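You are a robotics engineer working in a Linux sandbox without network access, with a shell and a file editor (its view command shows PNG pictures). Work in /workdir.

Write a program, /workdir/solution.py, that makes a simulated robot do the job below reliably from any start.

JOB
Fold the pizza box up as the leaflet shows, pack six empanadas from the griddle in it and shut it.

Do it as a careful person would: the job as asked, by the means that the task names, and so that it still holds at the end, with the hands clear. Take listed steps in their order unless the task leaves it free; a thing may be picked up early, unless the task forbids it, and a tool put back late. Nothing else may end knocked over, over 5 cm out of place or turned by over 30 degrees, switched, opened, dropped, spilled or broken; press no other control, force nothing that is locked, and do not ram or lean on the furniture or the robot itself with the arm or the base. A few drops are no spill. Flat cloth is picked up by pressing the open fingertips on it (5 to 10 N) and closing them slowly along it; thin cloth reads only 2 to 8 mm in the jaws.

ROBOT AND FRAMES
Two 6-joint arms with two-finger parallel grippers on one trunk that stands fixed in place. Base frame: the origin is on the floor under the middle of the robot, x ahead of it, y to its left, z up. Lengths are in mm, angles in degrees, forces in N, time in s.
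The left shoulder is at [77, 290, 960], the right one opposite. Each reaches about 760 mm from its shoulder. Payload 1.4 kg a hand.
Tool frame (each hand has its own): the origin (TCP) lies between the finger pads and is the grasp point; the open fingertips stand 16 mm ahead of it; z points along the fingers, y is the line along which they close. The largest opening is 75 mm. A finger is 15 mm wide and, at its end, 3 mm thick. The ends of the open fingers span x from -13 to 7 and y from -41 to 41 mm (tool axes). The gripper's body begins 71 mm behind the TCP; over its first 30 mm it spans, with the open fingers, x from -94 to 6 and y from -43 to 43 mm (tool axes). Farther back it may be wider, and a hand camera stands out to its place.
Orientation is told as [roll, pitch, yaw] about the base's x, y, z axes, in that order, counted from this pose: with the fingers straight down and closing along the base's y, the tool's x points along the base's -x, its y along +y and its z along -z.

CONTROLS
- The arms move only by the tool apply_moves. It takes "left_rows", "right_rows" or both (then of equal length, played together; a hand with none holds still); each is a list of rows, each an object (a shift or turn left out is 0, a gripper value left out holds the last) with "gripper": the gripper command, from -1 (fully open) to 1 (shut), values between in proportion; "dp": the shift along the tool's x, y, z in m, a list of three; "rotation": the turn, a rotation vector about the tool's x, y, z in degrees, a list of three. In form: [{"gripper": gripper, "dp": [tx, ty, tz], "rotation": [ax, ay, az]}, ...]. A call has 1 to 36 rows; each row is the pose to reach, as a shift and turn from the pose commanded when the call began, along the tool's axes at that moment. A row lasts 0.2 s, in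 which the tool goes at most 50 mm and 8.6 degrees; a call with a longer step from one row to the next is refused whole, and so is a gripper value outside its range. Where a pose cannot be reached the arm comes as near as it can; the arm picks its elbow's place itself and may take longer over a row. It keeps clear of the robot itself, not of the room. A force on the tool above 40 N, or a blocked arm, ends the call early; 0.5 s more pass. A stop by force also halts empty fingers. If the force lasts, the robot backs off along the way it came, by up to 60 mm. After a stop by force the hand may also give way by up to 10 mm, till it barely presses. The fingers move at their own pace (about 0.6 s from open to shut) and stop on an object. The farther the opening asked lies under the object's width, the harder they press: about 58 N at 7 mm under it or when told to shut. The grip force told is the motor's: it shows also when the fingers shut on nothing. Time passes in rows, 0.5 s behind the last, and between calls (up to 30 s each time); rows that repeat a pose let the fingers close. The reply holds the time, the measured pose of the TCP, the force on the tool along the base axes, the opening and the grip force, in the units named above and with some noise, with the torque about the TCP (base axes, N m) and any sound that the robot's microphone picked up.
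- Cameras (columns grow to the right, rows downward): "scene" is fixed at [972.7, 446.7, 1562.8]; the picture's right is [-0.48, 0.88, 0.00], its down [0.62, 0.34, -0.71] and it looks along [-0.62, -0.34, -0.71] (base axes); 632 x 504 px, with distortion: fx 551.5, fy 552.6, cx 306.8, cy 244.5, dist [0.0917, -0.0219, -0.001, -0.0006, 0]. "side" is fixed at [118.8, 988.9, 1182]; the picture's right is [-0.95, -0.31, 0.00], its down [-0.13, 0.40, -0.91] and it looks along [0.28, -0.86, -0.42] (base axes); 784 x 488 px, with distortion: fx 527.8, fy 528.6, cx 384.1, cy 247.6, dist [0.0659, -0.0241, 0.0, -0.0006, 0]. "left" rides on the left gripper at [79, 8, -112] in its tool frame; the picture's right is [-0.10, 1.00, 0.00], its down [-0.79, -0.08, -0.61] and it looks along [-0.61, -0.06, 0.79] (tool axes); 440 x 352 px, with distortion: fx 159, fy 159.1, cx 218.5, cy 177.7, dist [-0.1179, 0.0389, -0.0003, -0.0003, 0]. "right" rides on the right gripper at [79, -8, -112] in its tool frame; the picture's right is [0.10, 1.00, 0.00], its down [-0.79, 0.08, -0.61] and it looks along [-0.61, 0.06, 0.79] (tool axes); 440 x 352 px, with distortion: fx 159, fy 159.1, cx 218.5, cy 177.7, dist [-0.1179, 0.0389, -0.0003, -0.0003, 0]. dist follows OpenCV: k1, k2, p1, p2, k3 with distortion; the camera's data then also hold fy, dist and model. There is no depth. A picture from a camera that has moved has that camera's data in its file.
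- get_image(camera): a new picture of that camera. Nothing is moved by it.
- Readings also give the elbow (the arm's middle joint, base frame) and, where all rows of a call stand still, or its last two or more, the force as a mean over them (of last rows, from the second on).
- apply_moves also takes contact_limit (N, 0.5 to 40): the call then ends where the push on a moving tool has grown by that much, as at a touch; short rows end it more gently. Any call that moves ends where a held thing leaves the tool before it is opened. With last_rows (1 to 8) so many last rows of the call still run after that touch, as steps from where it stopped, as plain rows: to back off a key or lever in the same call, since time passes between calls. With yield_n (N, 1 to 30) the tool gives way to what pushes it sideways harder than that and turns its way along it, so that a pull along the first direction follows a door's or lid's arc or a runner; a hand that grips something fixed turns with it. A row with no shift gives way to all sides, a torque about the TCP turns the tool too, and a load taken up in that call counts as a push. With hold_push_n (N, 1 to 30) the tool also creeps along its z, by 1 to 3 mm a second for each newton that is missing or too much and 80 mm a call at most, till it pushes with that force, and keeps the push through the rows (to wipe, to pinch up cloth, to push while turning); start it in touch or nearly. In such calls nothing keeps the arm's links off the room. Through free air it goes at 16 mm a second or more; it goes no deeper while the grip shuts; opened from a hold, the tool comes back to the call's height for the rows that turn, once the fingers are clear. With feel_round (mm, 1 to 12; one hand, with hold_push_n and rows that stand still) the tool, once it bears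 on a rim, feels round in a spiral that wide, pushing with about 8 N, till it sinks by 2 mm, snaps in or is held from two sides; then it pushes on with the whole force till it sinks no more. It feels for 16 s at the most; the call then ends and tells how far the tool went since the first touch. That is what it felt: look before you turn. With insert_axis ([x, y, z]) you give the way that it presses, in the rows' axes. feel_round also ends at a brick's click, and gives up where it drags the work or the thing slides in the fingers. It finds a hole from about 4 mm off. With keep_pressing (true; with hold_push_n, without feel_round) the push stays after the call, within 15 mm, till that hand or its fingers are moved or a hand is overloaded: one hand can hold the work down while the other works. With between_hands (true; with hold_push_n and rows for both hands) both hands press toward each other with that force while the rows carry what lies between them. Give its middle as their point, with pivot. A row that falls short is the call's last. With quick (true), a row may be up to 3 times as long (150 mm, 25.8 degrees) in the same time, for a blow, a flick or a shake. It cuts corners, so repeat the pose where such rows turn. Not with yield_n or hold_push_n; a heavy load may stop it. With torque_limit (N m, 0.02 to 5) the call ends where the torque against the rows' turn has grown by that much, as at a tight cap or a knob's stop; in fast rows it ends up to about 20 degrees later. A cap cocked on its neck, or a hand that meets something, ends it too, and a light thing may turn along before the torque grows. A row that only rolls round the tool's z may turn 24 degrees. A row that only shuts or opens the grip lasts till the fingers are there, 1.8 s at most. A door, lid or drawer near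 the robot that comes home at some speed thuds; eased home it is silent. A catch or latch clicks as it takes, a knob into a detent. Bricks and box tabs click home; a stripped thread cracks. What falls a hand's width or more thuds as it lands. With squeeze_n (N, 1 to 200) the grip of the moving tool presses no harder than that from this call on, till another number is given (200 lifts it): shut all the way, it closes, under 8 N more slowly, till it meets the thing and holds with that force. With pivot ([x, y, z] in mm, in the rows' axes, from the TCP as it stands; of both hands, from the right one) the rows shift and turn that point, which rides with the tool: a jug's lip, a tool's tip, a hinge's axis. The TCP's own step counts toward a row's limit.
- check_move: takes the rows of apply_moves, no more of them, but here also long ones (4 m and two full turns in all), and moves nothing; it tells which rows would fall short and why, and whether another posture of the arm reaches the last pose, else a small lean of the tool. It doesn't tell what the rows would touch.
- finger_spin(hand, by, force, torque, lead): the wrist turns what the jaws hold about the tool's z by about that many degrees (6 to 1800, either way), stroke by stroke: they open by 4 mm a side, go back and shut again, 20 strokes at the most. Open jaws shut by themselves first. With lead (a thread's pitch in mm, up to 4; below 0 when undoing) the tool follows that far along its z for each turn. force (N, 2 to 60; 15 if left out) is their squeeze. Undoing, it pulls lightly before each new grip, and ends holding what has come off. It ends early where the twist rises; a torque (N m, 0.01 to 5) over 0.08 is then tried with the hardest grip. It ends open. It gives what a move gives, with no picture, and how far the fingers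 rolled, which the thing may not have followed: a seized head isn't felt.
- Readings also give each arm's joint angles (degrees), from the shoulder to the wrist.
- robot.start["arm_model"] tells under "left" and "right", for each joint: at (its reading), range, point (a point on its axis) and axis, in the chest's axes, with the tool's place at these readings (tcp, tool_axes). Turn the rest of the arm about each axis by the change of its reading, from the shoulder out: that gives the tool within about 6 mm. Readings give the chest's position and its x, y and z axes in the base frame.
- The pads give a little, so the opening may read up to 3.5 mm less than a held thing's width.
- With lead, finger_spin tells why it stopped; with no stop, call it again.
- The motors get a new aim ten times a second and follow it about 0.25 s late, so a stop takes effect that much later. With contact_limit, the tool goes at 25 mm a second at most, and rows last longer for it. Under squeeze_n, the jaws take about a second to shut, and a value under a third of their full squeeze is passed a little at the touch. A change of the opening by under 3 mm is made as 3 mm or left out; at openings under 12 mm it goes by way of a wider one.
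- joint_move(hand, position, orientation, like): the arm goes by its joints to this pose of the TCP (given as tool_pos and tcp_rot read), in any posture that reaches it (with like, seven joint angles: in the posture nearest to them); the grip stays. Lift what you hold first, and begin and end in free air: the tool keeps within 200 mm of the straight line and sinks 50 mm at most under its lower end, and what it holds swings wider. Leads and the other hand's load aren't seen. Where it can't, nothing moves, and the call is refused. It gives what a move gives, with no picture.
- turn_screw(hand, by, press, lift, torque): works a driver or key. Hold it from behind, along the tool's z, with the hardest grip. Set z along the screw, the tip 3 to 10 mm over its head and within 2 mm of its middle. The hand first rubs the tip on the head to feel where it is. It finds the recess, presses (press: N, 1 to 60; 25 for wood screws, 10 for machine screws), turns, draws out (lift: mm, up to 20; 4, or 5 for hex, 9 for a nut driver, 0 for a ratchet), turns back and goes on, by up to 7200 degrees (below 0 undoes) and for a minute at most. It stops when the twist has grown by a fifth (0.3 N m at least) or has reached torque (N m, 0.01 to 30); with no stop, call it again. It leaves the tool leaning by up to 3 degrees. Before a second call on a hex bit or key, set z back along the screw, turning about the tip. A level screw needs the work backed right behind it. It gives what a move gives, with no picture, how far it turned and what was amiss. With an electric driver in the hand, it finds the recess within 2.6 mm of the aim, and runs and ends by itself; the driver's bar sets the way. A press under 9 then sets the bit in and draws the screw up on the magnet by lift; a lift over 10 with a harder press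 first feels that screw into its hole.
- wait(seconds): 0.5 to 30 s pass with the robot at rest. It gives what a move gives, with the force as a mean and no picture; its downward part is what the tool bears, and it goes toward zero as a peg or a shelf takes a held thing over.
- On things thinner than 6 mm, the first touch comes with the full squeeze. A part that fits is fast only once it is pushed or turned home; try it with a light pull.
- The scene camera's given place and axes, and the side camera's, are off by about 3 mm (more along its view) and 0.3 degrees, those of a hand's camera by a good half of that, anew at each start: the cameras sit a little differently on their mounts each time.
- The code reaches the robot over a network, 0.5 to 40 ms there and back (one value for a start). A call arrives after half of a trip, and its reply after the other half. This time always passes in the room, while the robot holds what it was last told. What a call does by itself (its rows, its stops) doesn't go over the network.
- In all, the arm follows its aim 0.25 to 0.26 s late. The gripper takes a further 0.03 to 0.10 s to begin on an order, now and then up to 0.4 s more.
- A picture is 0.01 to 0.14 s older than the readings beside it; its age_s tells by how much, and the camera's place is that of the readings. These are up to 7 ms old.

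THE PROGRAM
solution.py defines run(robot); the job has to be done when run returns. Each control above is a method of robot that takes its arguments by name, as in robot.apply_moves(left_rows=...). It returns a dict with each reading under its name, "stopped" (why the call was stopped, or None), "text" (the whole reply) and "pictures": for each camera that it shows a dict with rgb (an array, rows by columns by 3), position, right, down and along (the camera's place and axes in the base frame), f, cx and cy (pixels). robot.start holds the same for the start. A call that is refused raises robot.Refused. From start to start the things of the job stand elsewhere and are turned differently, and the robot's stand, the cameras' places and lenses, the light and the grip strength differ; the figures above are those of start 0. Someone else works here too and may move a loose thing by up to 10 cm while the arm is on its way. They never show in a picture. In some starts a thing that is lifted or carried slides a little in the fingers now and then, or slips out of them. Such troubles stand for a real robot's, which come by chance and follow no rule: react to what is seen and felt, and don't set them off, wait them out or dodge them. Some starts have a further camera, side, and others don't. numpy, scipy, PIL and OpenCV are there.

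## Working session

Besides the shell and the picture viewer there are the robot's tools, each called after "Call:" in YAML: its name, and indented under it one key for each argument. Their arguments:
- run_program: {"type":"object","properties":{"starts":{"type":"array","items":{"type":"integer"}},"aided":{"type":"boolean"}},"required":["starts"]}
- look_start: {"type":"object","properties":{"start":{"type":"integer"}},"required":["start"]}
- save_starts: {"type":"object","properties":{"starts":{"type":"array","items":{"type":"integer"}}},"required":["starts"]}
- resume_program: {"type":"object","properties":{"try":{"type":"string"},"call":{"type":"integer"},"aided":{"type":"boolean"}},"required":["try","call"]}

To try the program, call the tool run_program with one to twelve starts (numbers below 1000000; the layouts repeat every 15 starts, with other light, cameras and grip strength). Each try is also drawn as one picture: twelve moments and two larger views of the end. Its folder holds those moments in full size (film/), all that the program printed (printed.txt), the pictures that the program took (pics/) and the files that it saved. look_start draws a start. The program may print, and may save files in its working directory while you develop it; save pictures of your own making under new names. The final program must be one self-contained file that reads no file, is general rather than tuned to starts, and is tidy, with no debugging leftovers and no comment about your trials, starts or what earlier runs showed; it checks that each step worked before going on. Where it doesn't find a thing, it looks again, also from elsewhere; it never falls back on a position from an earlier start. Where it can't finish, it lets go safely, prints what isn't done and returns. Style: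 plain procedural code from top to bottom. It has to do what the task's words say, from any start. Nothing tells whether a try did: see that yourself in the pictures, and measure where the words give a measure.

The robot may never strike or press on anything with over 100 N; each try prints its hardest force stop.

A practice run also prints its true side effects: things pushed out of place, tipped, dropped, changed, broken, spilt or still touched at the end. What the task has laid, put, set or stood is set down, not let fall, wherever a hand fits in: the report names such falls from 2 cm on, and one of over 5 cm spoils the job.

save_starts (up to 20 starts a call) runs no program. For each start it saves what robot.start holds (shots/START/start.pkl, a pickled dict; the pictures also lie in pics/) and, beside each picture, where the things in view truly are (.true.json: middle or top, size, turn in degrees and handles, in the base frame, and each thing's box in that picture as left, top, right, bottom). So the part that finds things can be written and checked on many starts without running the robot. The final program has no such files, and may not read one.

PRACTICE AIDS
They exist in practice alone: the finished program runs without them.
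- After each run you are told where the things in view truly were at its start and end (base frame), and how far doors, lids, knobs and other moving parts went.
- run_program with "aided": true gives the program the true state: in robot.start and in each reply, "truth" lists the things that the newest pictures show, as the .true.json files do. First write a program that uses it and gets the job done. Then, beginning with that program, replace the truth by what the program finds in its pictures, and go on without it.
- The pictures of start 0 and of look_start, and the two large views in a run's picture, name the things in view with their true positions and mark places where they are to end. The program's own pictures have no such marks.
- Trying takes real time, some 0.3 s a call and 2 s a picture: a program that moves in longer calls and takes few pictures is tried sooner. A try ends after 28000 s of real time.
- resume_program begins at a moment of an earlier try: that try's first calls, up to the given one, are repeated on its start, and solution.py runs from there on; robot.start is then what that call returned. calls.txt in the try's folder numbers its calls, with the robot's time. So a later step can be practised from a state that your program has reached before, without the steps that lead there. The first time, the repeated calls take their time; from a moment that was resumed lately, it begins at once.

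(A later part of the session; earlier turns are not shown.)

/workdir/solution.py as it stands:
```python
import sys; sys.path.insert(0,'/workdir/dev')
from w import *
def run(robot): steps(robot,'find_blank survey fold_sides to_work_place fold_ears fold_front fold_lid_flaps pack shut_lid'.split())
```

```bash
cd /workdir; cat src/b_sight.py src/d_survey.py
```

```text
# ---------------------------------------------------------------- what is estimated
# One Kalman filter holds the box's pose, its creases' angles, the arms' errors and the errors of
# the cameras' mounts. Every picture of the box improves all of them.

def layout():
    """Each part's slice of the state, and the spread of all before anything is seen."""
    arm = [2] * 6 + [.1, .1, .8, .8] + [4] * 3 + [.5] * 3 + [1.3] * 3 + [.2] * 3
    parts = {'box': [8, 8, 8, 1.5], 'creases': [.2] * len(CREASES), 'left': arm, 'right': arm,
             'scene': [3] * 3 + [.3] * 3, 'side': [3] * 3 + [.3] * 3,
             'shake': [.6] * 3 + [.15] * 3 + [.3]}
    ends = np.cumsum([len(part) for part in parts.values()])
    slices = {name: slice(end - len(parts[name]), end) for name, end in zip(parts, ends)}
    return slices, np.concatenate(list(parts.values()))


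PART, SPREAD = layout()
CREASE = {name: PART['creases'].start + i for i, name in enumerate(CREASES)}
ROUGH_TABLE = 740


def angle(name):
    return S['x'][CREASE[name]]


def box_frame(x=None):
    x = S['x'] if x is None else x
    return x[:3], rz(x[3])


def to_box(p):
    c, R = box_frame()
    return (p - c) @ R


def believe(index, value, spread):
    """Forget what was known of these entries of the state and start from this."""
    index = np.arange(len(SPREAD))[index]
    S['x'][index] = value
    S['cov'][index, :] = S['cov'][:, index] = 0
    S['cov'][index, index] = np.square(spread)


def true_pose(hand, p, R, x=None):
    """Where the tool is when it reads p, R: from the joints' offsets, their sag and the arm's seat."""
    e = (S['x'] if x is None else x)[PART[hand]]
    q = inverse(hand, p, R)
    _, _, points, axes = links(hand, q)
    middles = np.vstack([(points[1:4] + points[2:5]) / 2, points[4] + 70 * R[:, 2]])
    weights = np.outer(vec(1.3, 1, .8, .9) * 9.81e-3, DOWN)
    loads = [np.cross(middles[k:] - points[k + 1], weights[k:]).sum(0) @ axes[k + 1] for k in range(4)]
    p, R = forward(hand, q + e[:6] + np.r_[0, loads * e[6:10], 0])
    seat = turned(e[13:16])
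    return seat @ (p - SHOULDER[hand]) + SHOULDER[hand] + e[10:13], seat @ R


def reading_for(hand, p, R):
    """What the tool must read to be truly at p, R."""
    a, A = p, R
    for _ in range(3):
        b, B = true_pose(hand, a, A)
        a, A = a + p - b, R @ B.T @ A
    return a, A


def read_pose(hand):
    reply = S['reply']
    R = Rotation.from_euler('xyz', reply[hand + '_tcp_rot'], degrees=True).as_matrix() @ FINGERS_DOWN
    return np.array(reply[hand + '_tool_pos'], float), R


def opening(hand):
    return S['reply'][hand + '_gripper_width']


def tip_of(hand, finger=0):
    """A fingertip (1 or -1), or the middle between both, in the box frame."""
    p, R = true_pose(hand, *read_pose(hand))
    return to_box(p + R @ [0, finger * opening(hand) / 2, TIP])


def panel_frames(x):
    """For each panel, the turn and shift that take it from the flat blank to where it is."""
    c, R = box_frame(x)
    frames = {'base': (R, c + UP * CARD / 2)}
    for name in CREASES:
        parent, point, axis, _ = PANELS[name]
        fold, p = turned(vec(*axis, 0) * x[CREASE[name]]), vec(*point, 0)
        R, t = frames[parent]
        frames[name] = (R @ fold, t + R @ (p - fold @ p))
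    return frames


# ---------------------------------------------------------------- pictures

def shot_of(name, picture):
    """A picture, with how white and how brown its pixels are and where the own hand hides the view."""
    rgb = picture['rgb'].astype(np.float32)
    shot = dict(name=name, picture=picture, rgb=rgb, white=rgb[..., 2] - .4 * rgb[..., 0],
                brown=1 - (rgb[..., 2] + 8) / (rgb[..., 0] + 8), clear=np.ones(rgb.shape[:2], np.float32))
    u, _, vt = np.linalg.svd(np.c_[picture['right'], picture['down'], picture['along']])
    shot['told'] = (np.array(picture['position'], float), u @ vt)
    if name in HANDS:
        p, R = shot['tool'] = read_pose(name)
        w = opening(name) / 2
        outline = [(x, s * y, z) for s in (-1, 1) for x, y, z in
                   ((10, w + 7, 20), (-10, w + 7, 20), (10, w + 32, -55), (10, 50, -60), (10, 60, -100), (0, 45, -140))]
        pixels, _ = project(shot, shot['told'], p + np.array(outline) @ R.T)
        cv2.fillConvexPoly(shot['clear'], cv2.convexHull(np.clip(pixels, -999, 999).astype(np.int32)), 0)
    shot['clear'][:3] = shot['clear'][-3:] = shot['clear'][:, :3] = shot['clear'][:, -3:] = 0
    return shot


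def snap(name):
    return shot_of(name, S['robot'].get_image(camera=name)['pictures'][name])


def camera_of(shot, x):
    """The camera's true place and axes."""
    name, (c, A) = shot['name'], shot['told']
    e = x[PART[name]][-6:]
    if name in HANDS:
        (p0, R0), (p, R) = shot['tool'], true_pose(name, *shot['tool'], x)
        c, A = p + R @ (R0.T @ (c - p0) + e[:3]), R @ turned(e[3:]) @ R0.T @ A
    else:
        c, A = c + e[:3], turned(e[3:]) @ A
    shake = x[PART['shake']]
    return c + shake[:3], turned(shake[3:6]) @ A


def project(shot, camera, points):
    """Pixels of these points, and which of them lie before the lens."""
    picture = shot['picture']
    d = (points - camera[0]) @ camera[1]
    depth = np.maximum(d[..., 2], 1)
    x, y = d[..., 0] / depth, d[..., 1] / depth
    ahead = x * x + y * y < 4.8
    r2 = np.minimum(x * x + y * y, 4.8)
    k1, k2, p1, p2, k3 = picture.get('dist', [0] * 5)
    k = 1 + r2 * (k1 + r2 * (k2 + r2 * k3))
    column = picture['f'] * (x * k + 2 * p1 * x * y + p2 * (r2 + 2 * x * x)) + picture['cx']
    row = picture.get('fy', picture['f']) * (y * k + p1 * (r2 + 2 * y * y) + 2 * p2 * x * y) + picture['cy']
    return np.stack([column, row], -1), ahead & (d[..., 2] > 1)


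def lookup(image, pixels):
    grid = np.clip(pixels, -9, 9999).astype(np.float32)
    if grid.size == 0:
        return np.zeros(grid.shape[:-1])
    if grid.ndim == 2:
        return cv2.remap(image, grid[None], None, cv2.INTER_LINEAR)[0]
    return cv2.remap(image, grid, None, cv2.INTER_LINEAR)


def cast(frames, eye, rays):
    """How far each ray gets, whether it ends on white card, and on which panel and plane."""
    reach, white, struck = np.full(len(rays), 1e9), np.zeros(len(rays), bool), np.full((len(rays), 2), -1)
    for index, name in enumerate(NAMES):
        (R, t), (planes, whites, _) = frames[name], SLABS[name]
        normals = planes[:, :3] @ R.T
        slope = rays @ normals.T
        way = (planes[:, 3] - normals @ (eye - t)) / np.where(abs(slope) < 1e-9, 1e-9, slope)
        entries = np.where(slope < 0, way, -1e9)
        plane, entry = entries.argmax(1), entries.max(1)
        hit = (entry < np.where(slope < 0, 1e9, way).min(1)) & (entry > 0) & (entry < reach)
        reach[hit], white[hit] = entry[hit], whites[plane[hit]]
        struck[hit, 0], struck[hit, 1] = index, plane[hit]
    return reach, white, struck


def outline_in(shot, x, panels, camera=None):
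    """Rim points where the picture should show white card beside a cut edge or the table."""
    camera, frames = camera or camera_of(shot, x), panel_frames(x)
    crease = RIM[:, 7].astype(int)
    bent = (crease == 0) | (x[PART['creases']][crease - 1] > 25)
    rim = RIM[bent & np.isin(RIM[:, 6], [NAMES.index(name) for name in panels])]
    panel = rim[:, 6].astype(int)
    R, t = (np.array([frames[name][k] for name in NAMES])[panel] for k in (0, 1))
    points, along = np.einsum('nij,nj->ni', R, rim[:, :3]) + t, np.einsum('nij,nj->ni', R, rim[:, 3:6])
    pixels, ahead = project(shot, camera, points)
    keep = ahead & (lookup(shot['clear'], pixels) > .9)
    rim, panel, points, along, pixels = rim[keep], panel[keep], points[keep], along[keep], pixels[keep]
    distance = np.linalg.norm(points - camera[0], axis=1)
    ray = unit(points - camera[0])
    across = unit(np.cross(along, ray))
    beside = across * .8 / shot['picture']['f']
    reach, white, struck = cast(frames, camera[0], np.vstack([ray, ray + beside, ray - beside]))
    n = len(points)
    plus, minus = white[n:2 * n], white[2 * n:]
    face = np.where(plus[:, None], struck[n:2 * n], struck[2 * n:])
    far_rim = (face[:, 0] == panel) & (face[:, 1] == (rim[:, 2] > 0))
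    keep = (reach[:n] > distance - 1.5) & (plus != minus) & ~far_rim & (abs((ray * along).sum(1)) < .96)
    across = np.where(plus[:, None], -across, across)
    tangent = unit(project(shot, camera, points + along)[0] - pixels)
    normal = np.c_[-tangent[:, 1], tangent[:, 0]]
    normal *= np.sign(((project(shot, camera, points + across)[0] - pixels) * normal).sum(1))[:, None]
    return dict(points=points[keep], along=along[keep], across=across[keep], pixels=pixels[keep],
                normal=normal[keep], panel=panel[keep])


def edges_near(shot, seen, span):
    """For each point: the offset of the best step from white to brown within span, and its height."""
    offsets = np.arange(-span - 3, span + 3.01, .5)
    grid = seen['pixels'][:, None] + seen['normal'][:, None] * offsets[:, None]
    white, brown, clear = (lookup(shot[key], grid) for key in ('white', 'brown', 'clear'))
    step = white[:, 4:-8] - white[:, 8:-4]
    browner = np.maximum(brown[:, 8:-4], brown[:, 11:-1]) - brown[:, 1:-11]
    score = np.where((browner > .07) & (clear[:, 6:-6] > .9), step, 0) * (1 - .4 * (offsets[6:-6] / span) ** 2)
    k = np.clip(score.argmax(1), 1, step.shape[1] - 2)
    rows = np.arange(len(k))
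    before, peak, after = step[rows, k - 1], step[rows, k], step[rows, k + 1]
    fine = np.clip(.5 * (before - after) / np.minimum(before - 2 * peak + after, -1e-6), -1, 1)
    found = (score[rows, k] > 0) & (peak >= before) & (peak >= after)
    return offsets[6:-6][k] + .5 * fine, np.where(found, peak, 0)


def sensitivity(shot, x, seen):
    """How far each point moves along its normal in the picture for each entry of the state."""
    camera, frames, points = camera_of(shot, x), panel_frames(x), seen['points']
    g = np.stack([((project(shot, camera, points + d)[0] - seen['pixels']) * seen['normal']).sum(1)
                  for d in np.eye(3) * .1], 1) / .1
    H = np.zeros((len(points), len(x)))
    H[:, :3], H[:, 3] = g, np.radians((g * np.cross(UP, points - x[:3])).sum(1))
    for name in CREASES:
        (R, t), (_, point, axis, _) = frames[name], PANELS[name]
        moved = np.isin(seen['panel'], [NAMES.index(n) for n in carried_by(name)])
        swing = np.cross(R @ vec(*axis, 0), points - t - R @ vec(*point, 0))
        H[:, CREASE[name]] = moved * np.radians((g * swing).sum(1))
    by_camera = -np.c_[g, np.radians(np.cross(points - camera[0], g))]
    for i in range(PART[shot['name']].start, PART[shot['name']].stop):
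        c, A = camera_of(shot, x + .01 * np.eye(len(x))[i])
        H[:, i] = by_camera @ np.r_[c - camera[0], turn_of(A @ camera[1].T)] / .01
    H[:, PART['shake']] = np.c_[by_camera, np.ones(len(points))]
    return H


def fit(shot, panels=NAMES):
    """Improve the state by one picture. Returns how many rim points were found, and of how many."""
    believe(PART['shake'], 0, SPREAD[PART['shake']])
    prior, information = S['x'].copy(), np.linalg.inv(S['cov'])
    x, cov, span = prior, S['cov'], None
    for settled in range(-6, 2):
        seen = outline_in(shot, x, panels)
        if len(seen['points']) < 8:
            return 0, 0
        H = sensitivity(shot, x, seen)
        if span is None:
            span = np.clip(2.5 * np.percentile(np.sqrt(((H @ cov) * H).sum(1)), 80), 3, 26).round()
        offset, height = edges_near(shot, seen, span)
        weight, change, scale = (height > 10) / .8 ** 2, np.zeros(len(x)), max(.6, span / 6)
        miss = offset + .3 - x[-1]
        for softer in (3, 2, 1, 1):
            W = weight / (1 + ((miss - H @ change) / (softer * scale)) ** 2) / max(1, scale) ** 2
            cov = np.linalg.inv(information + H.T @ (W[:, None] * H))
            change = cov @ (H.T @ (W * miss) - information @ (x - prior))
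        x = x + change
        found = (height > 10) & (abs(miss - H @ change) < 1.2)
        if span == 3 and abs(H @ change).max() < 1:
            break
        span = max(3, round(span * .6))
    hidden = ~found & (lookup(shot['rgb'][..., 0], seen['pixels'] - 3 * seen['normal']) < 55)
    found, of = int(found.sum()), int((~hidden).sum())
    if found >= .4 * of:
        S['x'], S['cov'] = x, cov
    believe(PART['shake'], 0, SPREAD[PART['shake']])
    return found, of


# ---------------------------------------------------------------- the table from above

CELL, MAP_CORNER, MAP_SIZE = 2.5, vec(40, -620), (380, 560)
GRID = np.stack(np.meshgrid(*(MAP_CORNER[k] + CELL * np.arange(MAP_SIZE[k]) for k in (0, 1)), indexing='ij'), -1)


def from_above(shot, key, height, grid=GRID):
    """A picture's layer laid on the level plane at this height over the table, and where it shows that."""
    points = np.dstack([grid, np.full(grid.shape[:2], S['x'][2] + height)])
    pixels, ahead = project(shot, camera_of(shot, S['x']), points)
    return lookup(shot[key], pixels), ahead & (lookup(shot['clear'], pixels) > .9)


def on_map(image, points):
    cells = np.rint((points[..., :2] - MAP_CORNER) / CELL).astype(int)
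    return image[np.clip(cells[..., 0], 0, MAP_SIZE[0] - 1), np.clip(cells[..., 1], 0, MAP_SIZE[1] - 1)]


def search_pose(shots, panels, reach, swing, step):
    """Try the box all over this range of places and turns, and believe the best."""
    x = S['x']
    line = np.arange(-reach, reach + .1, step)
    shifts = np.stack(np.meshgrid(line, line), -1).reshape(-1, 1, 2).astype(np.float32)
    turns = np.arange(-swing, swing + .1, step / 4)
    score = np.zeros((len(turns), len(shifts)))
    for shot in shots:
        white, shown = from_above(shot, 'white', CARD)
        white = cv2.GaussianBlur(np.clip(white, 0, 70), None, .5 * step / CELL)
        white[~shown] = np.nan
        eye = camera_of(shot, x)[0]
        seen = outline_in(shot, x, panels)
        level = np.flatnonzero(abs(seen['along'][:, 2]) < .3)
        level = level[::1 + len(level) // 110]
        if len(level) == 0:
            continue
        points, out = seen['points'][level], np.cross(UP, seen['along'][level])
        out *= np.sign(((project(shot, (eye, camera_of(shot, x)[1]), points + out)[0] - seen['pixels'][level])
                        * seen['normal'][level]).sum(1))[:, None]
        parallax = ((eye[2] - x[2] - CARD) / np.maximum(eye[2] - points[:, 2], 20))[:, None]
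        for i, turn in enumerate(turns):
            centred = (points - x[:3]) @ rz(turn).T + x[:3] - eye
            spots = eye[:2] + (centred[:, :2] + shifts) * parallax
            aside = step * (out @ rz(turn).T)[:, :2]
            drop = on_map(white, spots - aside) - on_map(white, spots + aside)
            score[i] += np.nansum(np.clip(drop, -20, 40) - 6, 1)
    score -= 40 * (np.linalg.norm(shifts[:, 0], axis=1) / reach + abs(turns)[:, None] / swing)
    i, k = np.unravel_index(score.argmax(), score.shape)
    believe([0, 1, 3], np.r_[x[:2] + shifts[k, 0], x[3] + turns[i]], [step * .6, step * .6, step / 6])


def search_crease(shots, name, low, high, panels):
    """Try a crease at every angle of this range, and believe the best."""
    x, cameras = S['x'].copy(), [camera_of(shot, S['x']) for shot in shots]
    angles, scores = np.arange(low, high + .1, 2.5), []
    for a in angles:
        x[CREASE[name]], score = a, 0
        for shot, camera in zip(shots, cameras):
            seen = outline_in(shot, x, panels, camera)
            if len(seen['points']):
                offset, height = edges_near(shot, seen, 3)
                score += (np.clip(height / 25, 0, 1) * np.exp(-(offset / 2) ** 2) - .3).sum()
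        scores.append(score)
    believe(CREASE[name], angles[np.argmax(scores)], 3)
    return max(scores)



# ---------------------------------------------------------------- looking

def note_clear_table(shot):
    """Count for each spot of the table how often it was seen, and how often as bare wood."""
    brown, shown = from_above(shot, 'brown', 0)
    eye = camera_of(shot, S['x'])[0]
    shown &= np.linalg.norm(GRID - eye[:2], axis=-1) < 1.5 * (eye[2] - S['x'][2])
    card = np.zeros(MAP_SIZE, np.uint8)
    for name, (R, t) in panel_frames(S['x']).items():
        corners = np.c_[PANELS[name][3], np.zeros(len(PANELS[name][3]))] @ R.T + t
        cv2.fillConvexPoly(card, np.rint((corners[:, 1::-1] - MAP_CORNER[::-1]) / CELL).astype(np.int32), 1)
    S['seen'] += shown
    S['bare'] += shown & ((brown > .36) | (cv2.dilate(card, np.ones((5, 5))) > 0))


def find_blank():
    """Search the first pictures for the flat blank, and look again if they don't show it."""
    shots = [shot_of(name, picture) for name, picture in S['reply']['pictures'].items()]
    S['fixed'] = [shot['name'] for shot in shots if shot['name'] not in HANDS]
    for attempt in range(3):
        fixed = [shot for shot in shots if shot['name'] in S['fixed']]
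        believe(slice(0, 4), (420, 150, ROUGH_TABLE, 0), SPREAD[:4])
        search_pose(fixed + shots[-1:] * (attempt > 0), NAMES, 240, 90, 12)
        search_pose(fixed, NAMES, 16, 5, 4)
        found, of = np.sum([fit(shot) for shot in fixed], 0)
        if found > max(120, .45 * of):
            for shot in shots:
                if shot['name'] in HANDS:
                    fit(shot)
                note_clear_table(shot)
            S['near edge'] = outline_on_table()[:, 0].min()
            return
        travel('left', in_room((300, 200 + 150 * attempt, ROUGH_TABLE + 280), ori(), 75))
        shots = [snap(name) for name in S['fixed'] + ['left']]
    raise Trouble('the flat box was not found')


def outline_on_table():
    frames, panel = panel_frames(S['x']), RIM[::6, 6].astype(int)
    return np.array([frames[NAMES[k]][0] @ p + frames[NAMES[k]][1] for k, p in zip(panel, RIM[::6, :3])])


def recognise(shots, loose, reach):
    """Find the box within reach of where it is believed, and each loose crease within its range."""
    x, cov = S['x'].copy(), S['cov'].copy()
    for name in CREASES:
        cov[CREASE[name], CREASE[name]] += 4 ** 2 if angle(name) > 4 and name not in S['locked'] else .2 ** 2
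    S['cov'] = cov.copy()
    firm = [name for name in NAMES if not any(name in carried_by(crease) for crease in loose)]
    if reach > 50:
        search_pose(shots, firm, reach, 36, 10)
    search_pose(shots, firm, min(reach, 50), min(reach, 50) / 4, 4)
    for shot in shots:
        fit(shot, firm)
    for name, (low, high) in loose.items():
        later = list(loose)[list(loose).index(name) + 1:]
        search_crease(shots, name, low, high,
                      [n for n in carried_by(name) if not any(n in carried_by(crease) for crease in later)])
    guess, index = S['x'], [0, 1, 3] + [CREASE[name] for name in loose]
    S['x'], S['cov'] = x.copy(), cov.copy()
    believe(index, guess[index], [3, 3, 1] + [3] * len(loose))
    found, of = np.sum([fit(shot) for shot in shots], 0)
    if found > max(60, .68 * of):
        return True
    S['x'], S['cov'] = x, cov
    return False


def look(hand, views, loose={}, reach=30):
    """Look at the box from these places. If it is not where it was, look from higher up and search."""
    shots = []
    for view in views:
        if reaches(hand, view):
            travel(hand, view)
            shots.append(snap(hand))
    if shots and recognise(shots, loose, reach):
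        return
    for attempt in range(2):
        p, R = read_pose(hand)
        above = in_room((min(p[0], 400), p[1], max(p[2], S['x'][2] + 170 + 40 * attempt)), R)
        if reaches(hand, above):
            travel(hand, above)
        shots = shots[-2:] + [snap(name) for name in [hand] + S['fixed']]
        if recognise(shots[-1 - len(S['fixed']):], loose, 130) or recognise(shots, loose, 130):
            return
    raise Trouble('the box was lost from sight')


def view_of(target, R, w=None):
    """A place from which the hand's camera has this point in the middle of its free view."""
    return at(np.array(target) + R @ vec(-15, 0, -75), R, w)


def calibrate(hand, views):
    """Look at the box from many postures, so that the arm's errors become known."""
    good = 0
    for view in views:
        if reaches(hand, view):
            travel(hand, view)
            shot = snap(hand)
            found, of = fit(shot)
            if found < .5 * of:
                look(hand, [view])
            elif hand == 'left':
                note_clear_table(shot)
            good += found > max(40, .6 * of)
    if good < 4:
        raise Trouble('the %s hand does not see the box well' % hand)


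def views_over_blank():
    c, B = box_frame()
    for v, z, heading, roll, pitch in (
            (0, 150, 0, 0, 0), (-120, 100, 0, 0, -20), (-60, 100, -55, 0, -20), (-130, 110, -90, 0, 0),
            (40, 100, -90, 25, -5), (100, 100, -90, -25, 0), (260, 90, -80, 0, -5), (330, 110, -30, 0, -25),
            (350, 100, 0, 35, -20), (270, 100, 0, -35, -15), (330, 110, 60, 0, 0), (130, 100, 55, 0, -15),
            (130, 90, 0, 0, 0)):
        p = c + B @ vec(0, v, z)
        yield in_room((np.clip(p[0] + 40 * cos(heading) - 20, 330, 430), p[1], p[2]), ori(heading, roll, pitch), 75)


def views_from_front():
    for tip, R in (((0, -200, 160), ori(0, 0, -15)), ((-40, -160, 120), ori(-30, 0, -15)),
                   ((20, -140, 110), ori(0, 40, -28)), ((20, -120, 120), ori(0, 0, -30)),
                   ((0, -100, 120), ori(50, 0, -35)), ((-50, -130, 110), ori(90, 15, -20)),
                   ((-40, -170, 130), ori(90, -15, 0)), ((0, -260, 110), ori(20, -10, -10)),
                   ((90, -280, 110), ori(0, 15, -30)), ((-20, -300, 110), ori(10, 25, 0))):
        yield at(tip, R, 75)


def survey():
    """Learn the left arm's errors, and how far each spot of the table is from the leaflet and the griddle."""
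    park('right')
    calibrate('left', views_over_blank())
    taken = (S['bare'] < .3 * S['seen']) & ((GRID[..., 0] > 470) | ((GRID[..., 1] < 0) & (GRID[..., 0] > 320)))
    taken = cv2.morphologyEx(taken.astype(np.uint8), cv2.MORPH_OPEN, np.ones((5, 5)))
    taken = cv2.morphologyEx(taken, cv2.MORPH_CLOSE, np.ones((9, 9)))
    S['space'] = CELL * (cv2.distanceTransform(1 - taken, cv2.DIST_L2, 5) - cv2.distanceTransform(taken, cv2.DIST_L2, 5))
```

```bash
cd /workdir; cat src/e_flaps.py src/g_wings.py src/z_run.py dev/w.py; cat sm dry build
```

```text
# ---------------------------------------------------------------- sliding the box about

def back_off():
    """After a stop: let go with both hands and rise."""
    for hand in HANDS:
        for _ in range(3):
            take_aim(hand, *read_pose(hand))
            p, R = S['aim'][hand]
            ask = min(75, opening(hand) + 25) if opening(hand) > 1 else None
            rise = max(0, S['x'][2] + 110 - p[2]) * UP
            try:
                play({hand: [(p, R, ask)] * 3 + [(p + rise, R, ask)] * 2}, step=15)
                break
            except Trouble:
                continue


def best_place(ideal, spread, zone=()):
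    """The pose nearest the ideal at which the box, and the hands' zone beside it, are clear of other things."""
    points = np.vstack([to_box(outline_on_table())[:, :2], np.reshape(zone, (-1, 2))])
    poses = ideal + np.stack(np.meshgrid(np.arange(-70, 41, 3), np.arange(-40, 41, 8), np.arange(-8, 9, 2)), -1).reshape(-1, 3)
    c, s = cos(poses[:, 2:]), sin(poses[:, 2:])
    spots = np.stack([poses[:, :1] + c * points[:, 0] - s * points[:, 1],
                      poses[:, 1:2] + s * points[:, 0] + c * points[:, 1]], -1)
    crowded = np.maximum(0, 10 - on_map(S['space'], spots).min(1))
    return poses[((((poses - ideal) / spread) ** 2).sum(1) + (crowded / 2) ** 2).argmin()]


OVER_TRAY = [at((0, 60, 110), ori(-90), 40), at((0, 150, 115), ori(-90), 40)]


def shove(side, goal):
    """Take the box by a side wall (1: right, -1: left) and slide it to the goal."""
    shift, turn = to_box(vec(*goal[:2], S['x'][2])), goal[2] - S['x'][3]
    P, R = vec(side * HALF, 60, 28), ori(-90)
    Q, A = shift + rz(turn) @ P, rz(turn) @ R
    travel('left', at(P + 70 * UP, R, 56), squeeze_n=30)
    move('left', at(P, R, 56), *[at(P, R, 3, ask=0)] * 5, step=20)
    if not 1 < opening('left') < 8:
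        raise Trouble('the side wall is not in the jaws')
    move('left', *[at(Q, A, 3, ask=0)] * 3, *[at(Q, A, 40)] * 3, at(Q + 75 * UP, A, 40), step=15, turn=3)
    S['x'][[0, 1, 3]] = goal


def drag(goal):
    """Press the open fingers on the flat blank and draw it some way toward the goal. It does not turn."""
    shift = to_box(vec(*goal[:2], S['x'][2]))
    shift *= min(1, 90 / np.linalg.norm(shift))
    P = vec(0, 70, 3) + np.clip(to_box(vec(380, 250, S['x'][2])) - (0, 70, 0), (-60, -90, 0), (60, 90, 0))
    R, pull = ori(-S['x'][3]), 3.5 * unit(shift)
    travel('left', at(P + 70 * UP, R, 75))
    move('left', *landing(at(P, R, 75, push=5 * DOWN)), at(P, R, 75, push=9 * DOWN))
    move('left', at(P, R, 75, push=9 * DOWN + pull), at(P + shift, R, 75, push=9 * DOWN + pull), step=8)
    Q = vec(*tip_of('left')[:2], 3)
    move('left', at(Q, R, 75, push=9 * DOWN), at(Q, R, 75), at(Q + 90 * UP, R, 75), step=15)
    S['x'][:2] += (box_frame()[1] @ (Q - P))[:2]


def standing_sides():
    return [side for side in SIDES if angle(SIDES[side]['name']) > 55]


def bring_to(goal, slack=(10, 12, 3)):
    """Slide the box until it lies at the goal."""
    for attempt in range(8):
        sides = standing_sides()
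        if (abs(S['x'][[0, 1, 3]] - goal) <= (slack if sides else (20, 40, 180))).all():
            return
        try:
            if sides:
                shove(min(sides, key=lambda s: abs(max(S['x'][0], goal[0]) + s * HALF - 420)), goal)
            else:
                drag(goal)
        except Trouble:
            back_off()
        look('left', OVER_TRAY, reach=45)
    raise Trouble('the box could not be slid to its place')


# ---------------------------------------------------------------- folding flaps up with the left hand

def flap(name, hinge, heading, length, view):
    """A flap, the spot of its crease where it is worked, and a place from which its corners show."""
    return dict(name=name, hinge=vec(*hinge, 0), out=rz(heading) @ vec(0, 1, 0), heading=heading,
                length=length, outer=-1 if heading > 0 else 1, view=vec(*view, 95))


SIDES = {1: flap('right side', (HALF, 40), -90, 51.8, (-10, 150)),
         -1: flap('left side', (-HALF, 60), 90, 51.8, (10, 150))}
WINGS = {1: flap('right lid wing', (97.1, 255), -90, 44, (-15, 185)),
         -1: flap('left lid wing', (-97.1, 255), 90, 44, (15, 185))}
LID_FLAP = flap('lid flap', (0, 346), 0, 44.3, (35, 230))


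def spot(f, out, z):
    return f['hinge'] + out * f['out'] + z * UP


def on_flap(f, fold, r):
    """The point of the flap's outer face that is r from the crease, at this fold."""
    return spot(f, r * cos(fold) + 1.5 * sin(fold), 1.5 + r * sin(fold) - 1.5 * cos(fold))


def rolled(f, roll):
    """Tool axes for the jaws across the crease, the hand leaning inward by roll."""
    return ori(f['heading'], roll) @ rz(90 - 90 * f['outer'])


def most_roll(f, wanted):
    for roll in range(int(wanted), 0, -2):
        if reaches('left', at(on_flap(f, 90 + roll, 20), rolled(f, roll), 3, f['outer']), spare=3):
            return roll
    return 0


def crack(f):
    """Pinch the flat flap between its edge and the panel behind its crease, and lever it up a little."""
    inner, out, length, fold = -f['outer'], f['out'], f['length'], angle(f['name'])
    edge = length * cos(fold)
    w = edge + 15
    level = -atan(3, w)
    P, R = spot(f, -8, 3), rolled(f, level)
    travel('left', at(P + 67 * UP, rolled(f, 0), w, inner), squeeze_n=14)
    move('left', *landing(at(P, R, w, inner, push=3 * DOWN, other=3 * DOWN)))
    P = tip_of('left', inner)
    move('left', at(P, R, w, inner, push=10 * DOWN, other=3 * DOWN - out),
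         at(P, R, w, inner, push=18 * DOWN, other=3 * DOWN - 2 * out),
         at(P, R, w - 7, inner, ask=0, push=18 * DOWN, other=3 * DOWN - 3 * out))
    P, behind, ways = tip_of('left', inner), opening('left') - edge, []
    for t in np.linspace(0, 39, 8)[1:]:
        x, z = behind + length * cos(max(t, fold)), length * sin(t)
        R = rolled(f, level + atan(z, x))
        ways.append(at(P, R, np.hypot(x, z), inner, ask=0, push=18 * DOWN, other=-3 * out))
    move('left', *ways, turn=8.5)
    P = tip_of('left', inner)
    move('left', at(P, R, 75, inner, push=5 * DOWN), at(P - 8 * out + 6 * UP, rolled(f, 15), 75, inner),
         at(P - 8 * out + 67 * UP, rolled(f, 0), 75, inner), turn=8)


def raise_flap(f, goal, roll, seconds):
    """Shut the jaws on the lifted flap, which stands it up, slide the box to the goal and roll the flap inward."""
    outer, length, fold = f['outer'], f['length'], angle(f['name'])
    depth = min(26, length * sin(fold) - 1)

    def gripping(t):
        w = (depth * cos(t) + 3) / sin(t)
        return on_flap(f, t, length) - depth * UP, rolled(f, 0), w, outer, w - 3 if t < 89 else 0

    P, R, w = gripping(fold)[:3]
    low, P, w = P[2] < 4, P + 8 * f['out'], min(75, w + 18)
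    travel('left', at((*P[:2], 70), R, w, outer), squeeze_n=45)
    R = rolled(f, -2.3 * low)
    move('left', *landing(at(P, R, w, outer, push=low * 3 * DOWN)))
    ways = [at(*gripping(t), push=(5 if low else 2) * DOWN)
            for t in atan(depth, np.linspace(depth * cos(fold) / sin(fold), 0, 13))]
    heights = [way['tip'][2] for way in ways[:1] * 2 * int(low) + ways + ways[-1:] * 2]
    move('left', *[dict(way, tip=vec(*way['tip'][:2], z)) for way, z in zip(ways + ways[-1:] * 2, heights)])
    r = length - depth
    if opening('left') > 1.2:
        S['x'][:2] += (box_frame()[1] @ f['out'])[:2] * ((tip_of('left') - f['hinge']) @ f['out'])
        shift = np.array(goal) - S['x'][[0, 1, 3]]
        S['x'][[0, 1, 3]] += np.clip(shift, (-20, -20, -2), (20, 20, 2)) if depth < 16 else shift
        move('left', at(on_flap(f, 90, r), rolled(f, 0), 3, outer, 0, 2 * DOWN), step=12, turn=3)
    ways = [at(on_flap(f, 90 + a, r), rolled(f, a), 3, outer, 0, 3 * DOWN) for a in np.linspace(0, most_roll(f, roll), 9)]
    if roll:
        move('left', *ways[1:], turn=8)
    if seconds:
        dwell(seconds)
    if roll:
        move('left', *ways[-2::-1], turn=8)
    move('left', *[at(spot(f, x, z), rolled(f, 0), 60) for x, z in ((10, r), (12, r), (20, 75))], step=20)


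def squeeze(f, top):
    """Stand the inner fingertip on the panel and let the outer finger fold the flap far over."""
    inner, length, fold = -f['outer'], f['length'], angle(f['name'])
    P, most = spot(f, -min(50, 69 - length * cos(fold)), 3), min(32, most_roll(f, 36) - 4)
    R, ways = rolled(f, 5), []
    travel('left', at(P + 67 * UP, R, 75, inner), squeeze_n=14)
    move('left', *landing(at(P, R, 75, inner, push=6 * DOWN)), at(P, R, 75, inner, push=14 * DOWN))
    for t in np.linspace(fold, top, 16):
        pad, edge = (on_flap(f, t, r) - P for r in (35, length))
        roll = min(atan(pad[2], pad @ f['out']), most, max(0, t - 45) * .7)
        across = f['out'] * cos(roll) + UP * sin(roll)
        force = (UP * cos(t) - f['out'] * sin(t)) * 5 * min(1, (t - fold) / 30)
        ways.append(at(P, rolled(f, roll), min(75, max(pad @ across, edge @ across)), inner,
                       push=14 * DOWN - force * [1, 1, 0], other=force))
    move('left', *ways, turn=8.5)
    dwell(6)
    R = rolled(f, 20)
    move('left', *[dict(way, push=10 * DOWN, other=0 * UP) for way in ways[-2:4:-2]],
         at(P, R, 75, inner, push=10 * DOWN), at(P, R, 75, inner), at(P + 75 * UP, rolled(f, 10), 75, inner), turn=8.5)


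def look_at_flap(f, low=0, high=110):
    views = [at(f['view'], rolled(f, 20), 75), at(spot(f, 5, 75), rolled(f, 0), 75)]
    look('left', views, {f['name']: (low, high)}, 45)
    return angle(f['name'])


def workable(f):
    """Whether the left hand reaches this flap where the box lies, with room beyond its edge."""
    edge = S['x'][:3] + box_frame()[1] @ spot(f, f['length'] + 10, 0)
    return (edge[0] > 215 and S['x'][0] > max(285, S['near edge'] + 80) and on_map(S['space'], edge) > 12
            and reaches('left', at(spot(f, f['length'] + 8, 0), rolled(f, 0), 75, f['outer']), spare=20)
            and reaches('left', at(spot(f, -8, 3), rolled(f, 31), 55, -f['outer']), spare=12))


def place_for_flap(f):
    """A pose of the box at which this flap is within easy reach, on the table and in the clear."""
    zone = [spot(f, f['length'] + 15, 0)[:2] + (0, v) for v in (-40, 0, 40)]
    y = 207 if f['hinge'][1] < HALF else 75
    if f['out'][0] > -.5:
        return best_place(vec(385, y, 4), vec(20, 20, 4), zone)
    return best_place(vec(max(415, S['near edge'] + 160), y, 0), vec(10, 25, 3), zone)


def fold_flap(f, enough, roll, top):
    """Work a flap up till it stays at this angle at least."""
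    squeezes = moves = 0
    for attempt in range(24):
        fold = look_at_flap(f)
        if fold >= enough - 2 * squeezes:
            return
        try:
            if not workable(f) and moves <= attempt / 3:
                moves += 1
                bring_to(place_for_flap(f))
            elif fold < 9:
                crack(f)
            elif fold < 28:
                raise_flap(f, place_for_flap(f), 0, 0)
            elif fold < 62:
                raise_flap(f, place_for_flap(f), roll, 7)
            else:
                squeezes += 1
                squeeze(f, top)
        except Trouble:
            back_off()
    raise Trouble('the %s does not stay up' % f['name'])


def fold_sides():
    first = 1 if workable(SIDES[1]) or not workable(SIDES[-1]) else -1
    for side in (first, -first):
        if side != first:
            bring_to(place_for_flap(SIDES[side]), (15, 40, 6))
        fold_flap(SIDES[side], 76 - 2 * side, 48, 160)


# ---------------------------------------------------------------- the lid's flaps

def fold_lid_flaps():
    """Stand the wings upright. The front flap is left springy, so that it will clamp the shut lid."""
    for f in (WINGS[1], WINGS[-1]):
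        bring_to(place_for_flap(f), (15, 25, 6))
        fold_flap(f, 87, 55, 165)
    fold_flap(LID_FLAP, 52, 13, 110)


# ---------------------------------------------------------------- the job

def begin(robot):
    S.clear()
    S.update(robot=robot, reply=robot.start, x=np.zeros(len(SPREAD)), cov=np.diag(SPREAD ** 2), clicks=0, locked=[],
             lag=np.zeros(6), seen=np.zeros(MAP_SIZE), bare=np.zeros(MAP_SIZE))
    S['aim'] = {hand: read_pose(hand) for hand in HANDS}
    S['x'][2] = ROUGH_TABLE


def run(robot):
    begin(robot)
    steps = [(find_blank, 'finding the flat box'), (survey, 'looking over the table'), (fold_sides, 'folding up the sides'),
             (to_work_place, 'placing the box'), (fold_ears, 'folding in the ears'), (fold_front, 'locking the front wall'),
             (fold_lid_flaps, "folding up the lid's flaps"), (pack, 'packing the empanadas'), (shut_lid, 'shutting the lid')]
    for done, (step, _) in enumerate(steps):
        try:
            step()
        except Trouble as trouble:
            back_off()
            print('Stopped: %s. Not done: %s.' % (trouble, ', '.join(name for _, name in steps[done:])))
            return
    print('The box is folded, holds six empanadas and is shut.')
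"dev wrapper: logging against the truth, saved shots, checkpoints"
import sys,os,time,pickle,copy,traceback; sys.path[:0]=['/workdir']
import numpy as np, main
from main import *
np.set_printoptions(precision=1,suppress=True,linewidth=220)
LOG=open('log.txt','w',buffering=1); T0=time.time(); D=dict(n=0,truth={},prev={},shots=[],emp=[],grid=None)
def plog(*a): print(*a,file=LOG)
SHORT={'left side':'LS','right side':'RS','left front ear':'LFE','right front ear':'RFE','left back ear':'LBE','right back ear':'RBE','front wall':'FW','wall top':'WT','inner wall':'IW','back wall':'BW','lid':'LID','left lid wing':'LW','right lid wing':'RW','lid flap':'LF'}
def absorb(r):
    T=r.get('truth')
    if not T: return
    D['T']=T
    for t in T:
        if t['name']=='pizza box': D['truth']['box']=(*[round(a) for a in t['centre']],round(t['yaw']),round(t['tilt']))
        elif 'now' in t and t['name'][10:] in SHORT: D['truth'][SHORT[t['name'][10:]]]=int(round(t['now']))
def changes():
    s=' '.join('%s=%s'%(k,str(v).replace(' ','')) for k,v in D['truth'].items() if D['prev'].get(k,0)!=v); D['prev'].update(D['truth']); return s
class Spy:
    def __init__(s,r): s.r=r; s.start=r.start; s.Refused=r.Refused
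    def __getattr__(s,k):
        def f(**a):
            D['n']+=1; r=getattr(s.r,k)(**a); absorb(r)
            if k=='get_image': D['last']=D['n']; return r
            who=[fr.name for fr in traceback.extract_stack() if fr.filename.endswith(('main.py','solution.py','crx.py')) and fr.name not in('play','move','call','press_on','dwell','run')]
            line=[fr.lineno for fr in traceback.extract_stack() if fr.filename.endswith(('main.py','solution.py','crx.py')) and fr.name not in('play','move','call','press_on','dwell','travel')]
            old=S['reply']; S['reply']=r; t='%d %s:%s '%(D['n'],'/'.join(who[-2:]),line[-1] if line else '')
            for h in HANDS:
                if h+'_rows' in a:
                    q=inverse(h,*read_pose(h)); p,R,P,A=links(h,q); J=np.c_[np.cross(A,(p-P)/1000),A]
                    rw=a[h+'_rows'][-1]; p0,R0=S['aim'][h]; aim=(p0+R0@np.array(rw.get('dp',[0,0,0]))*1000,R0@turned(rw.get('rotation',[0,0,0])))
                    F=np.linalg.solve(J,SPRING*(inverse(h,*aim)-q))[:3]@box_frame()[1]; I=lambda x:str(np.round(x).astype(int).tolist()).replace(' ','')
                    t+='%s%s%s F%s w%.0f/%.0f '%(h[0],I(tip_of(h,-1)),I(tip_of(h,1)) if opening(h)>4 else '',I(F),opening(h),r[h+'_grasp_force'])
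            S['reply']=old
            extra=[l.replace('approached as far as the arm can','')[:150] for l in r['text'].split('\n') if l and not l.startswith(('stops so far','clock','left_','right_','chest','left joints','right joints'))]
            plog(('.' if 'travel' in who and not extra else '')+t+changes(),*extra); return r
        return f
def keep(): return {k:copy.deepcopy(v) for k,v in S.items() if k not in('robot','reply')}
def lean(r): return {k:v for k,v in r.items() if k not in('pictures','arm_model')}
_snap=main.snap
def snap(name):
    s=_snap(name); s['n']=D['last']
    D['shots'].append(dict(n=D['last'],name=name,pic={k:v for k,v in s['picture'].items() if k!='rgb'},reply=lean(S['reply']),x=S['x'].copy(),cov=S['cov'].astype(np.float64),truth=dict(D['truth']),T=D.get('T')))
    return s
main.snap=snap
_fit=main.fit
def fit(shot,*a,**k):
    r=_fit(shot,*a,**k); plog('.  fit',shot['name'],shot.get('n'),'%d/%d'%tuple(r),S['x'][:4]); return r
main.fit=fit
def report(tag=''):
    b=D['truth'].get('box'); x=S['x']
    plog('>> %s t%.0f/%.0f'%(tag,S['reply']['clock'],time.time()-T0),'box %.0f,%.0f,%.0f'%tuple(x[[0,1,3]]),'err',np.round(x[[0,1,3]]-np.array(b)[[0,1,3]]) if b else None,
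         ' '.join('%s %.0f(%s)'%(SHORT[n],angle(n),D['truth'].get(SHORT[n])) for n in CREASES if abs(angle(n)-D['truth'].get(SHORT[n],0))>3),changes())
def wrap(name,after=None):
    f=getattr(main,name)
    def g(*a,**k):
        if after is None: plog('==',name,*[x for x in a if isinstance(x,(str,int,float)) or (isinstance(x,np.ndarray) and x.size<4)],*[x['name'] for x in a if isinstance(x,dict) and 'name' in x],k or '')
        try: r=f(*a,**k)
        except Trouble as e: plog('!!',name,str(e)[:100]); raise
        if after: report('%s%s'%(name,'' if r is None or isinstance(r,(list,dict)) else ' -> %s'%(r,)))
        return r
    setattr(main,name,g)
for n in('look','calibrate','find_blank'):
    if hasattr(main,n): wrap(n,True)
for n in getattr(main,'__dict__').copy():
    if n in 'drag bring_to crack raise_flap squeeze shove fold_ear sweep_ear hold nudge_left_side crease_front roll_front lock_front seat_tabs pack_one lift_lid swing_lid tuck back_off'.split(): wrap(n)
def mark(name):
    plog('MARK',name,D['n']); pickle.dump(dict(S=keep(),D={k:D[k] for k in('n','truth','prev')}),open('mark_%s.pkl'%name,'wb'))
def start(robot,resume=None):
    main.begin(Spy(robot)); absorb(robot.start)
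    if resume:
        import glob
        d=pickle.load(open(glob.glob('/workdir/runs/%s*/mark_%s.pkl'%tuple(resume))[0],'rb')); S.update(d['S']); D.update(d['D'])
def finish():
    pickle.dump(D['shots'],open('shots.pkl','wb')); pickle.dump(keep(),open('state.pkl','wb')); report('END')
def steps(robot,names,resume=None):
    start(robot,resume)
    try:
        for n in names:
            (getattr(main,n) if isinstance(n,str) else n)()
            if isinstance(n,str): mark(n)
    except Exception as e:
        plog('!!!!',traceback.format_exc()[-600:] if not isinstance(e,Trouble) else e); print('FAILED',str(e)[:100])
    finish()
#!/bin/bash
# sm RUN [pattern] [width]: summary lines of all starts of a run number range
for d in $(ls -d /workdir/runs/$1*/); do echo "#### $(basename $d)"; grep -E "${2:-^(>>|==|!!|MARK)}" $d/log.txt | cut -c1-${3:-170} | tail -${4:-200}; done
#!/usr/bin/env python3
"dry RUN MARK step... : run steps against a perfect mock; report reach, arm gap, shelf, and travel through card"
import sys,os,pickle,glob,traceback,collections; sys.path[:0]=['/workdir','/workdir/dev']; os.chdir('/workdir/dev/out')
import numpy as np, main, clear
from main import *
from builtins import print
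np.set_printoptions(precision=0,suppress=True,linewidth=200)
d=pickle.load(open(glob.glob('/workdir/runs/%s*/mark_%s.pkl'%(sys.argv[1],sys.argv[2]))[0],'rb')); S.update(d['S'])
P=dict(S['aim']); Wd={'left':75.,'right':75.}; bad=collections.OrderedDict(); T=[0,0,0]
def where(): return '/'.join('%s:%d'%(f.name,f.lineno) for f in traceback.extract_stack() if f.filename.endswith('main.py') and f.name not in('play','move','call','press_on','aim_at'))[-70:]
def note(kind,v,extra=''):
    k=(where(),kind)
    if k not in bad or v<bad[k][0]: bad[k]=(v,extra)
def rep():
    r=dict(stopped=None,text='I heard: click, click' if 'seat_tabs' in where() else '',clock=0)
    for h,(p,R) in P.items(): r.update({h+'_tool_pos':p,h+'_tcp_rot':Rotation.from_matrix(R@FINGERS_DOWN).as_euler('xyz',degrees=True),h+'_gripper_width':Wd[h],h+'_grasp_force':3,h+'_joint angles':0})
    return r
def handpts(h):
    p,R=true_pose(h,*P[h]); w=Wd[h]/2
    F=np.vstack([main.FINGERS+[0,s*w,16] for s in(-1,1)]+[[[x,y,z] for x in(-94,-45,6) for y in(-43,0,43) for z in(-71,-101)],[[95,y,-112] for y in(-20,20)]])
    return p+F@R.T
class Mock:
    def apply_moves(s,**k):
        P0=dict(P); n=max(len(k.get(h+'_rows',[])) for h in P0); T[0]+=1; T[1]+=n*.2+.5
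        for i in range(n):
            for h in P0:
                if h+'_rows' in k:
                    r=k[h+'_rows'][i]; p,R=P0[h]; old=P[h]; P[h]=(p+R@r['dp']*1000,R@turned(r['rotation']))
                    assert np.linalg.norm(old[0]-P[h][0])<50 and np.linalg.norm(turn_of(old[1].T@P[h][1]))<8.6,where()
                    if 'gripper' in r: Wd[h]=(Wd[h] if 'crack' in where() else 8 if 'lock' in where() else 2.5 if Wd[h]>1 and 'travel' not in where() else 0) if r['gripper']==1 else 37.5*(1-r['gripper'])
                    q=inverse(h,*P[h])
                    if room(q)<1: note('room '+h,room(q),q)
                    if 'travel' in where():
                        X=handpts(h)
                        if X[:,2].min()<S['x'][2]+35: note('low '+h,X[:,2].min()-S['x'][2])
                        for name,(A,t) in panel_frames(S['x']).items():
                            pl=SLABS[name][0]; dd=(((X-t)@A)@pl[:,:3].T-pl[:,3]).max(1).min()
                            if dd<10: note('card %s %s'%(h,name),dd)
            b=[clear.balls(h,*P[h]) for h in P0]; g=clear.gap(*b); sh=min(map(clear.shelf,b))
            if g<28: note('gap',g,[to_box(P[h][0]) for h in P0])
            if sh<15: note('shelf',sh,[P[h][0] for h in P0])
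        return rep()
    Refused=KeyError
    def joint_move(s,**k): return rep()
    def wait(s,seconds): T[1]+=seconds; return rep()
S['robot']=Mock(); S['reply']=rep()
_lag=main.lag_for
def lag_for(hand,q,F,M):
    l=_lag(hand,q,F,M)
    if room(q+l)<0 and abs(l).max()>0: note('loaded room '+hand,room(q+l),q+l)
    return 0*l
main.lag_for=lag_for
def look(hand,views,loose={},reach=0):
    for v in views:
        if reaches(hand,v): travel(hand,v); T[2]+=1
        else: note('view unreachable',0,joints_for(hand,v)[0])
main.look=look; main.calibrate=lambda h,v: look(h,list(v))
def seta(n,a): S['x'][CREASE[n]]=a
def after(name,g):
    if not hasattr(main,name): return
    f=getattr(main,name)
    def w(*a,**k): r=f(*a,**k); g(*a,**k); return r
    setattr(main,name,w)
after('crack',lambda f: seta(f['name'],12)); after('squeeze',lambda f,top: seta(f['name'],92 if 'wing' in f['name'] else 82))
after('raise_flap',lambda f,goal,roll,s: seta(f['name'],(56 if 'flap' in f['name'] else 72) if s else 35))
after('sweep_ear',lambda h,s,e,*a: seta(SIDE_NAME[s]+EAR_NAME[e],93)); after('crease_front',lambda: seta('front wall',8))
after('roll_front',lambda: seta('front wall',90))
exec(open('/workdir/dev/dry_more.py').read())
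for a in sys.argv[3:]:
    try: exec(a,vars(main)) if not a.isidentifier() else getattr(main,a)()
    except Trouble as e: print('TROUBLE',e,traceback.format_exc()[-500:]); break
    print(a,'calls %d, %.0f s, pictures %d'%tuple(T),'box',S['x'][[0,1,3]])
for (w,k),(v,e) in bad.items(): print(w,k,'%.0f'%v,e)
#!/bin/sh
cd /workdir; cat src/[a-z]_*.py > main.py; python3 -m pyflakes main.py 2>/dev/null; python3 -c "import main"
```

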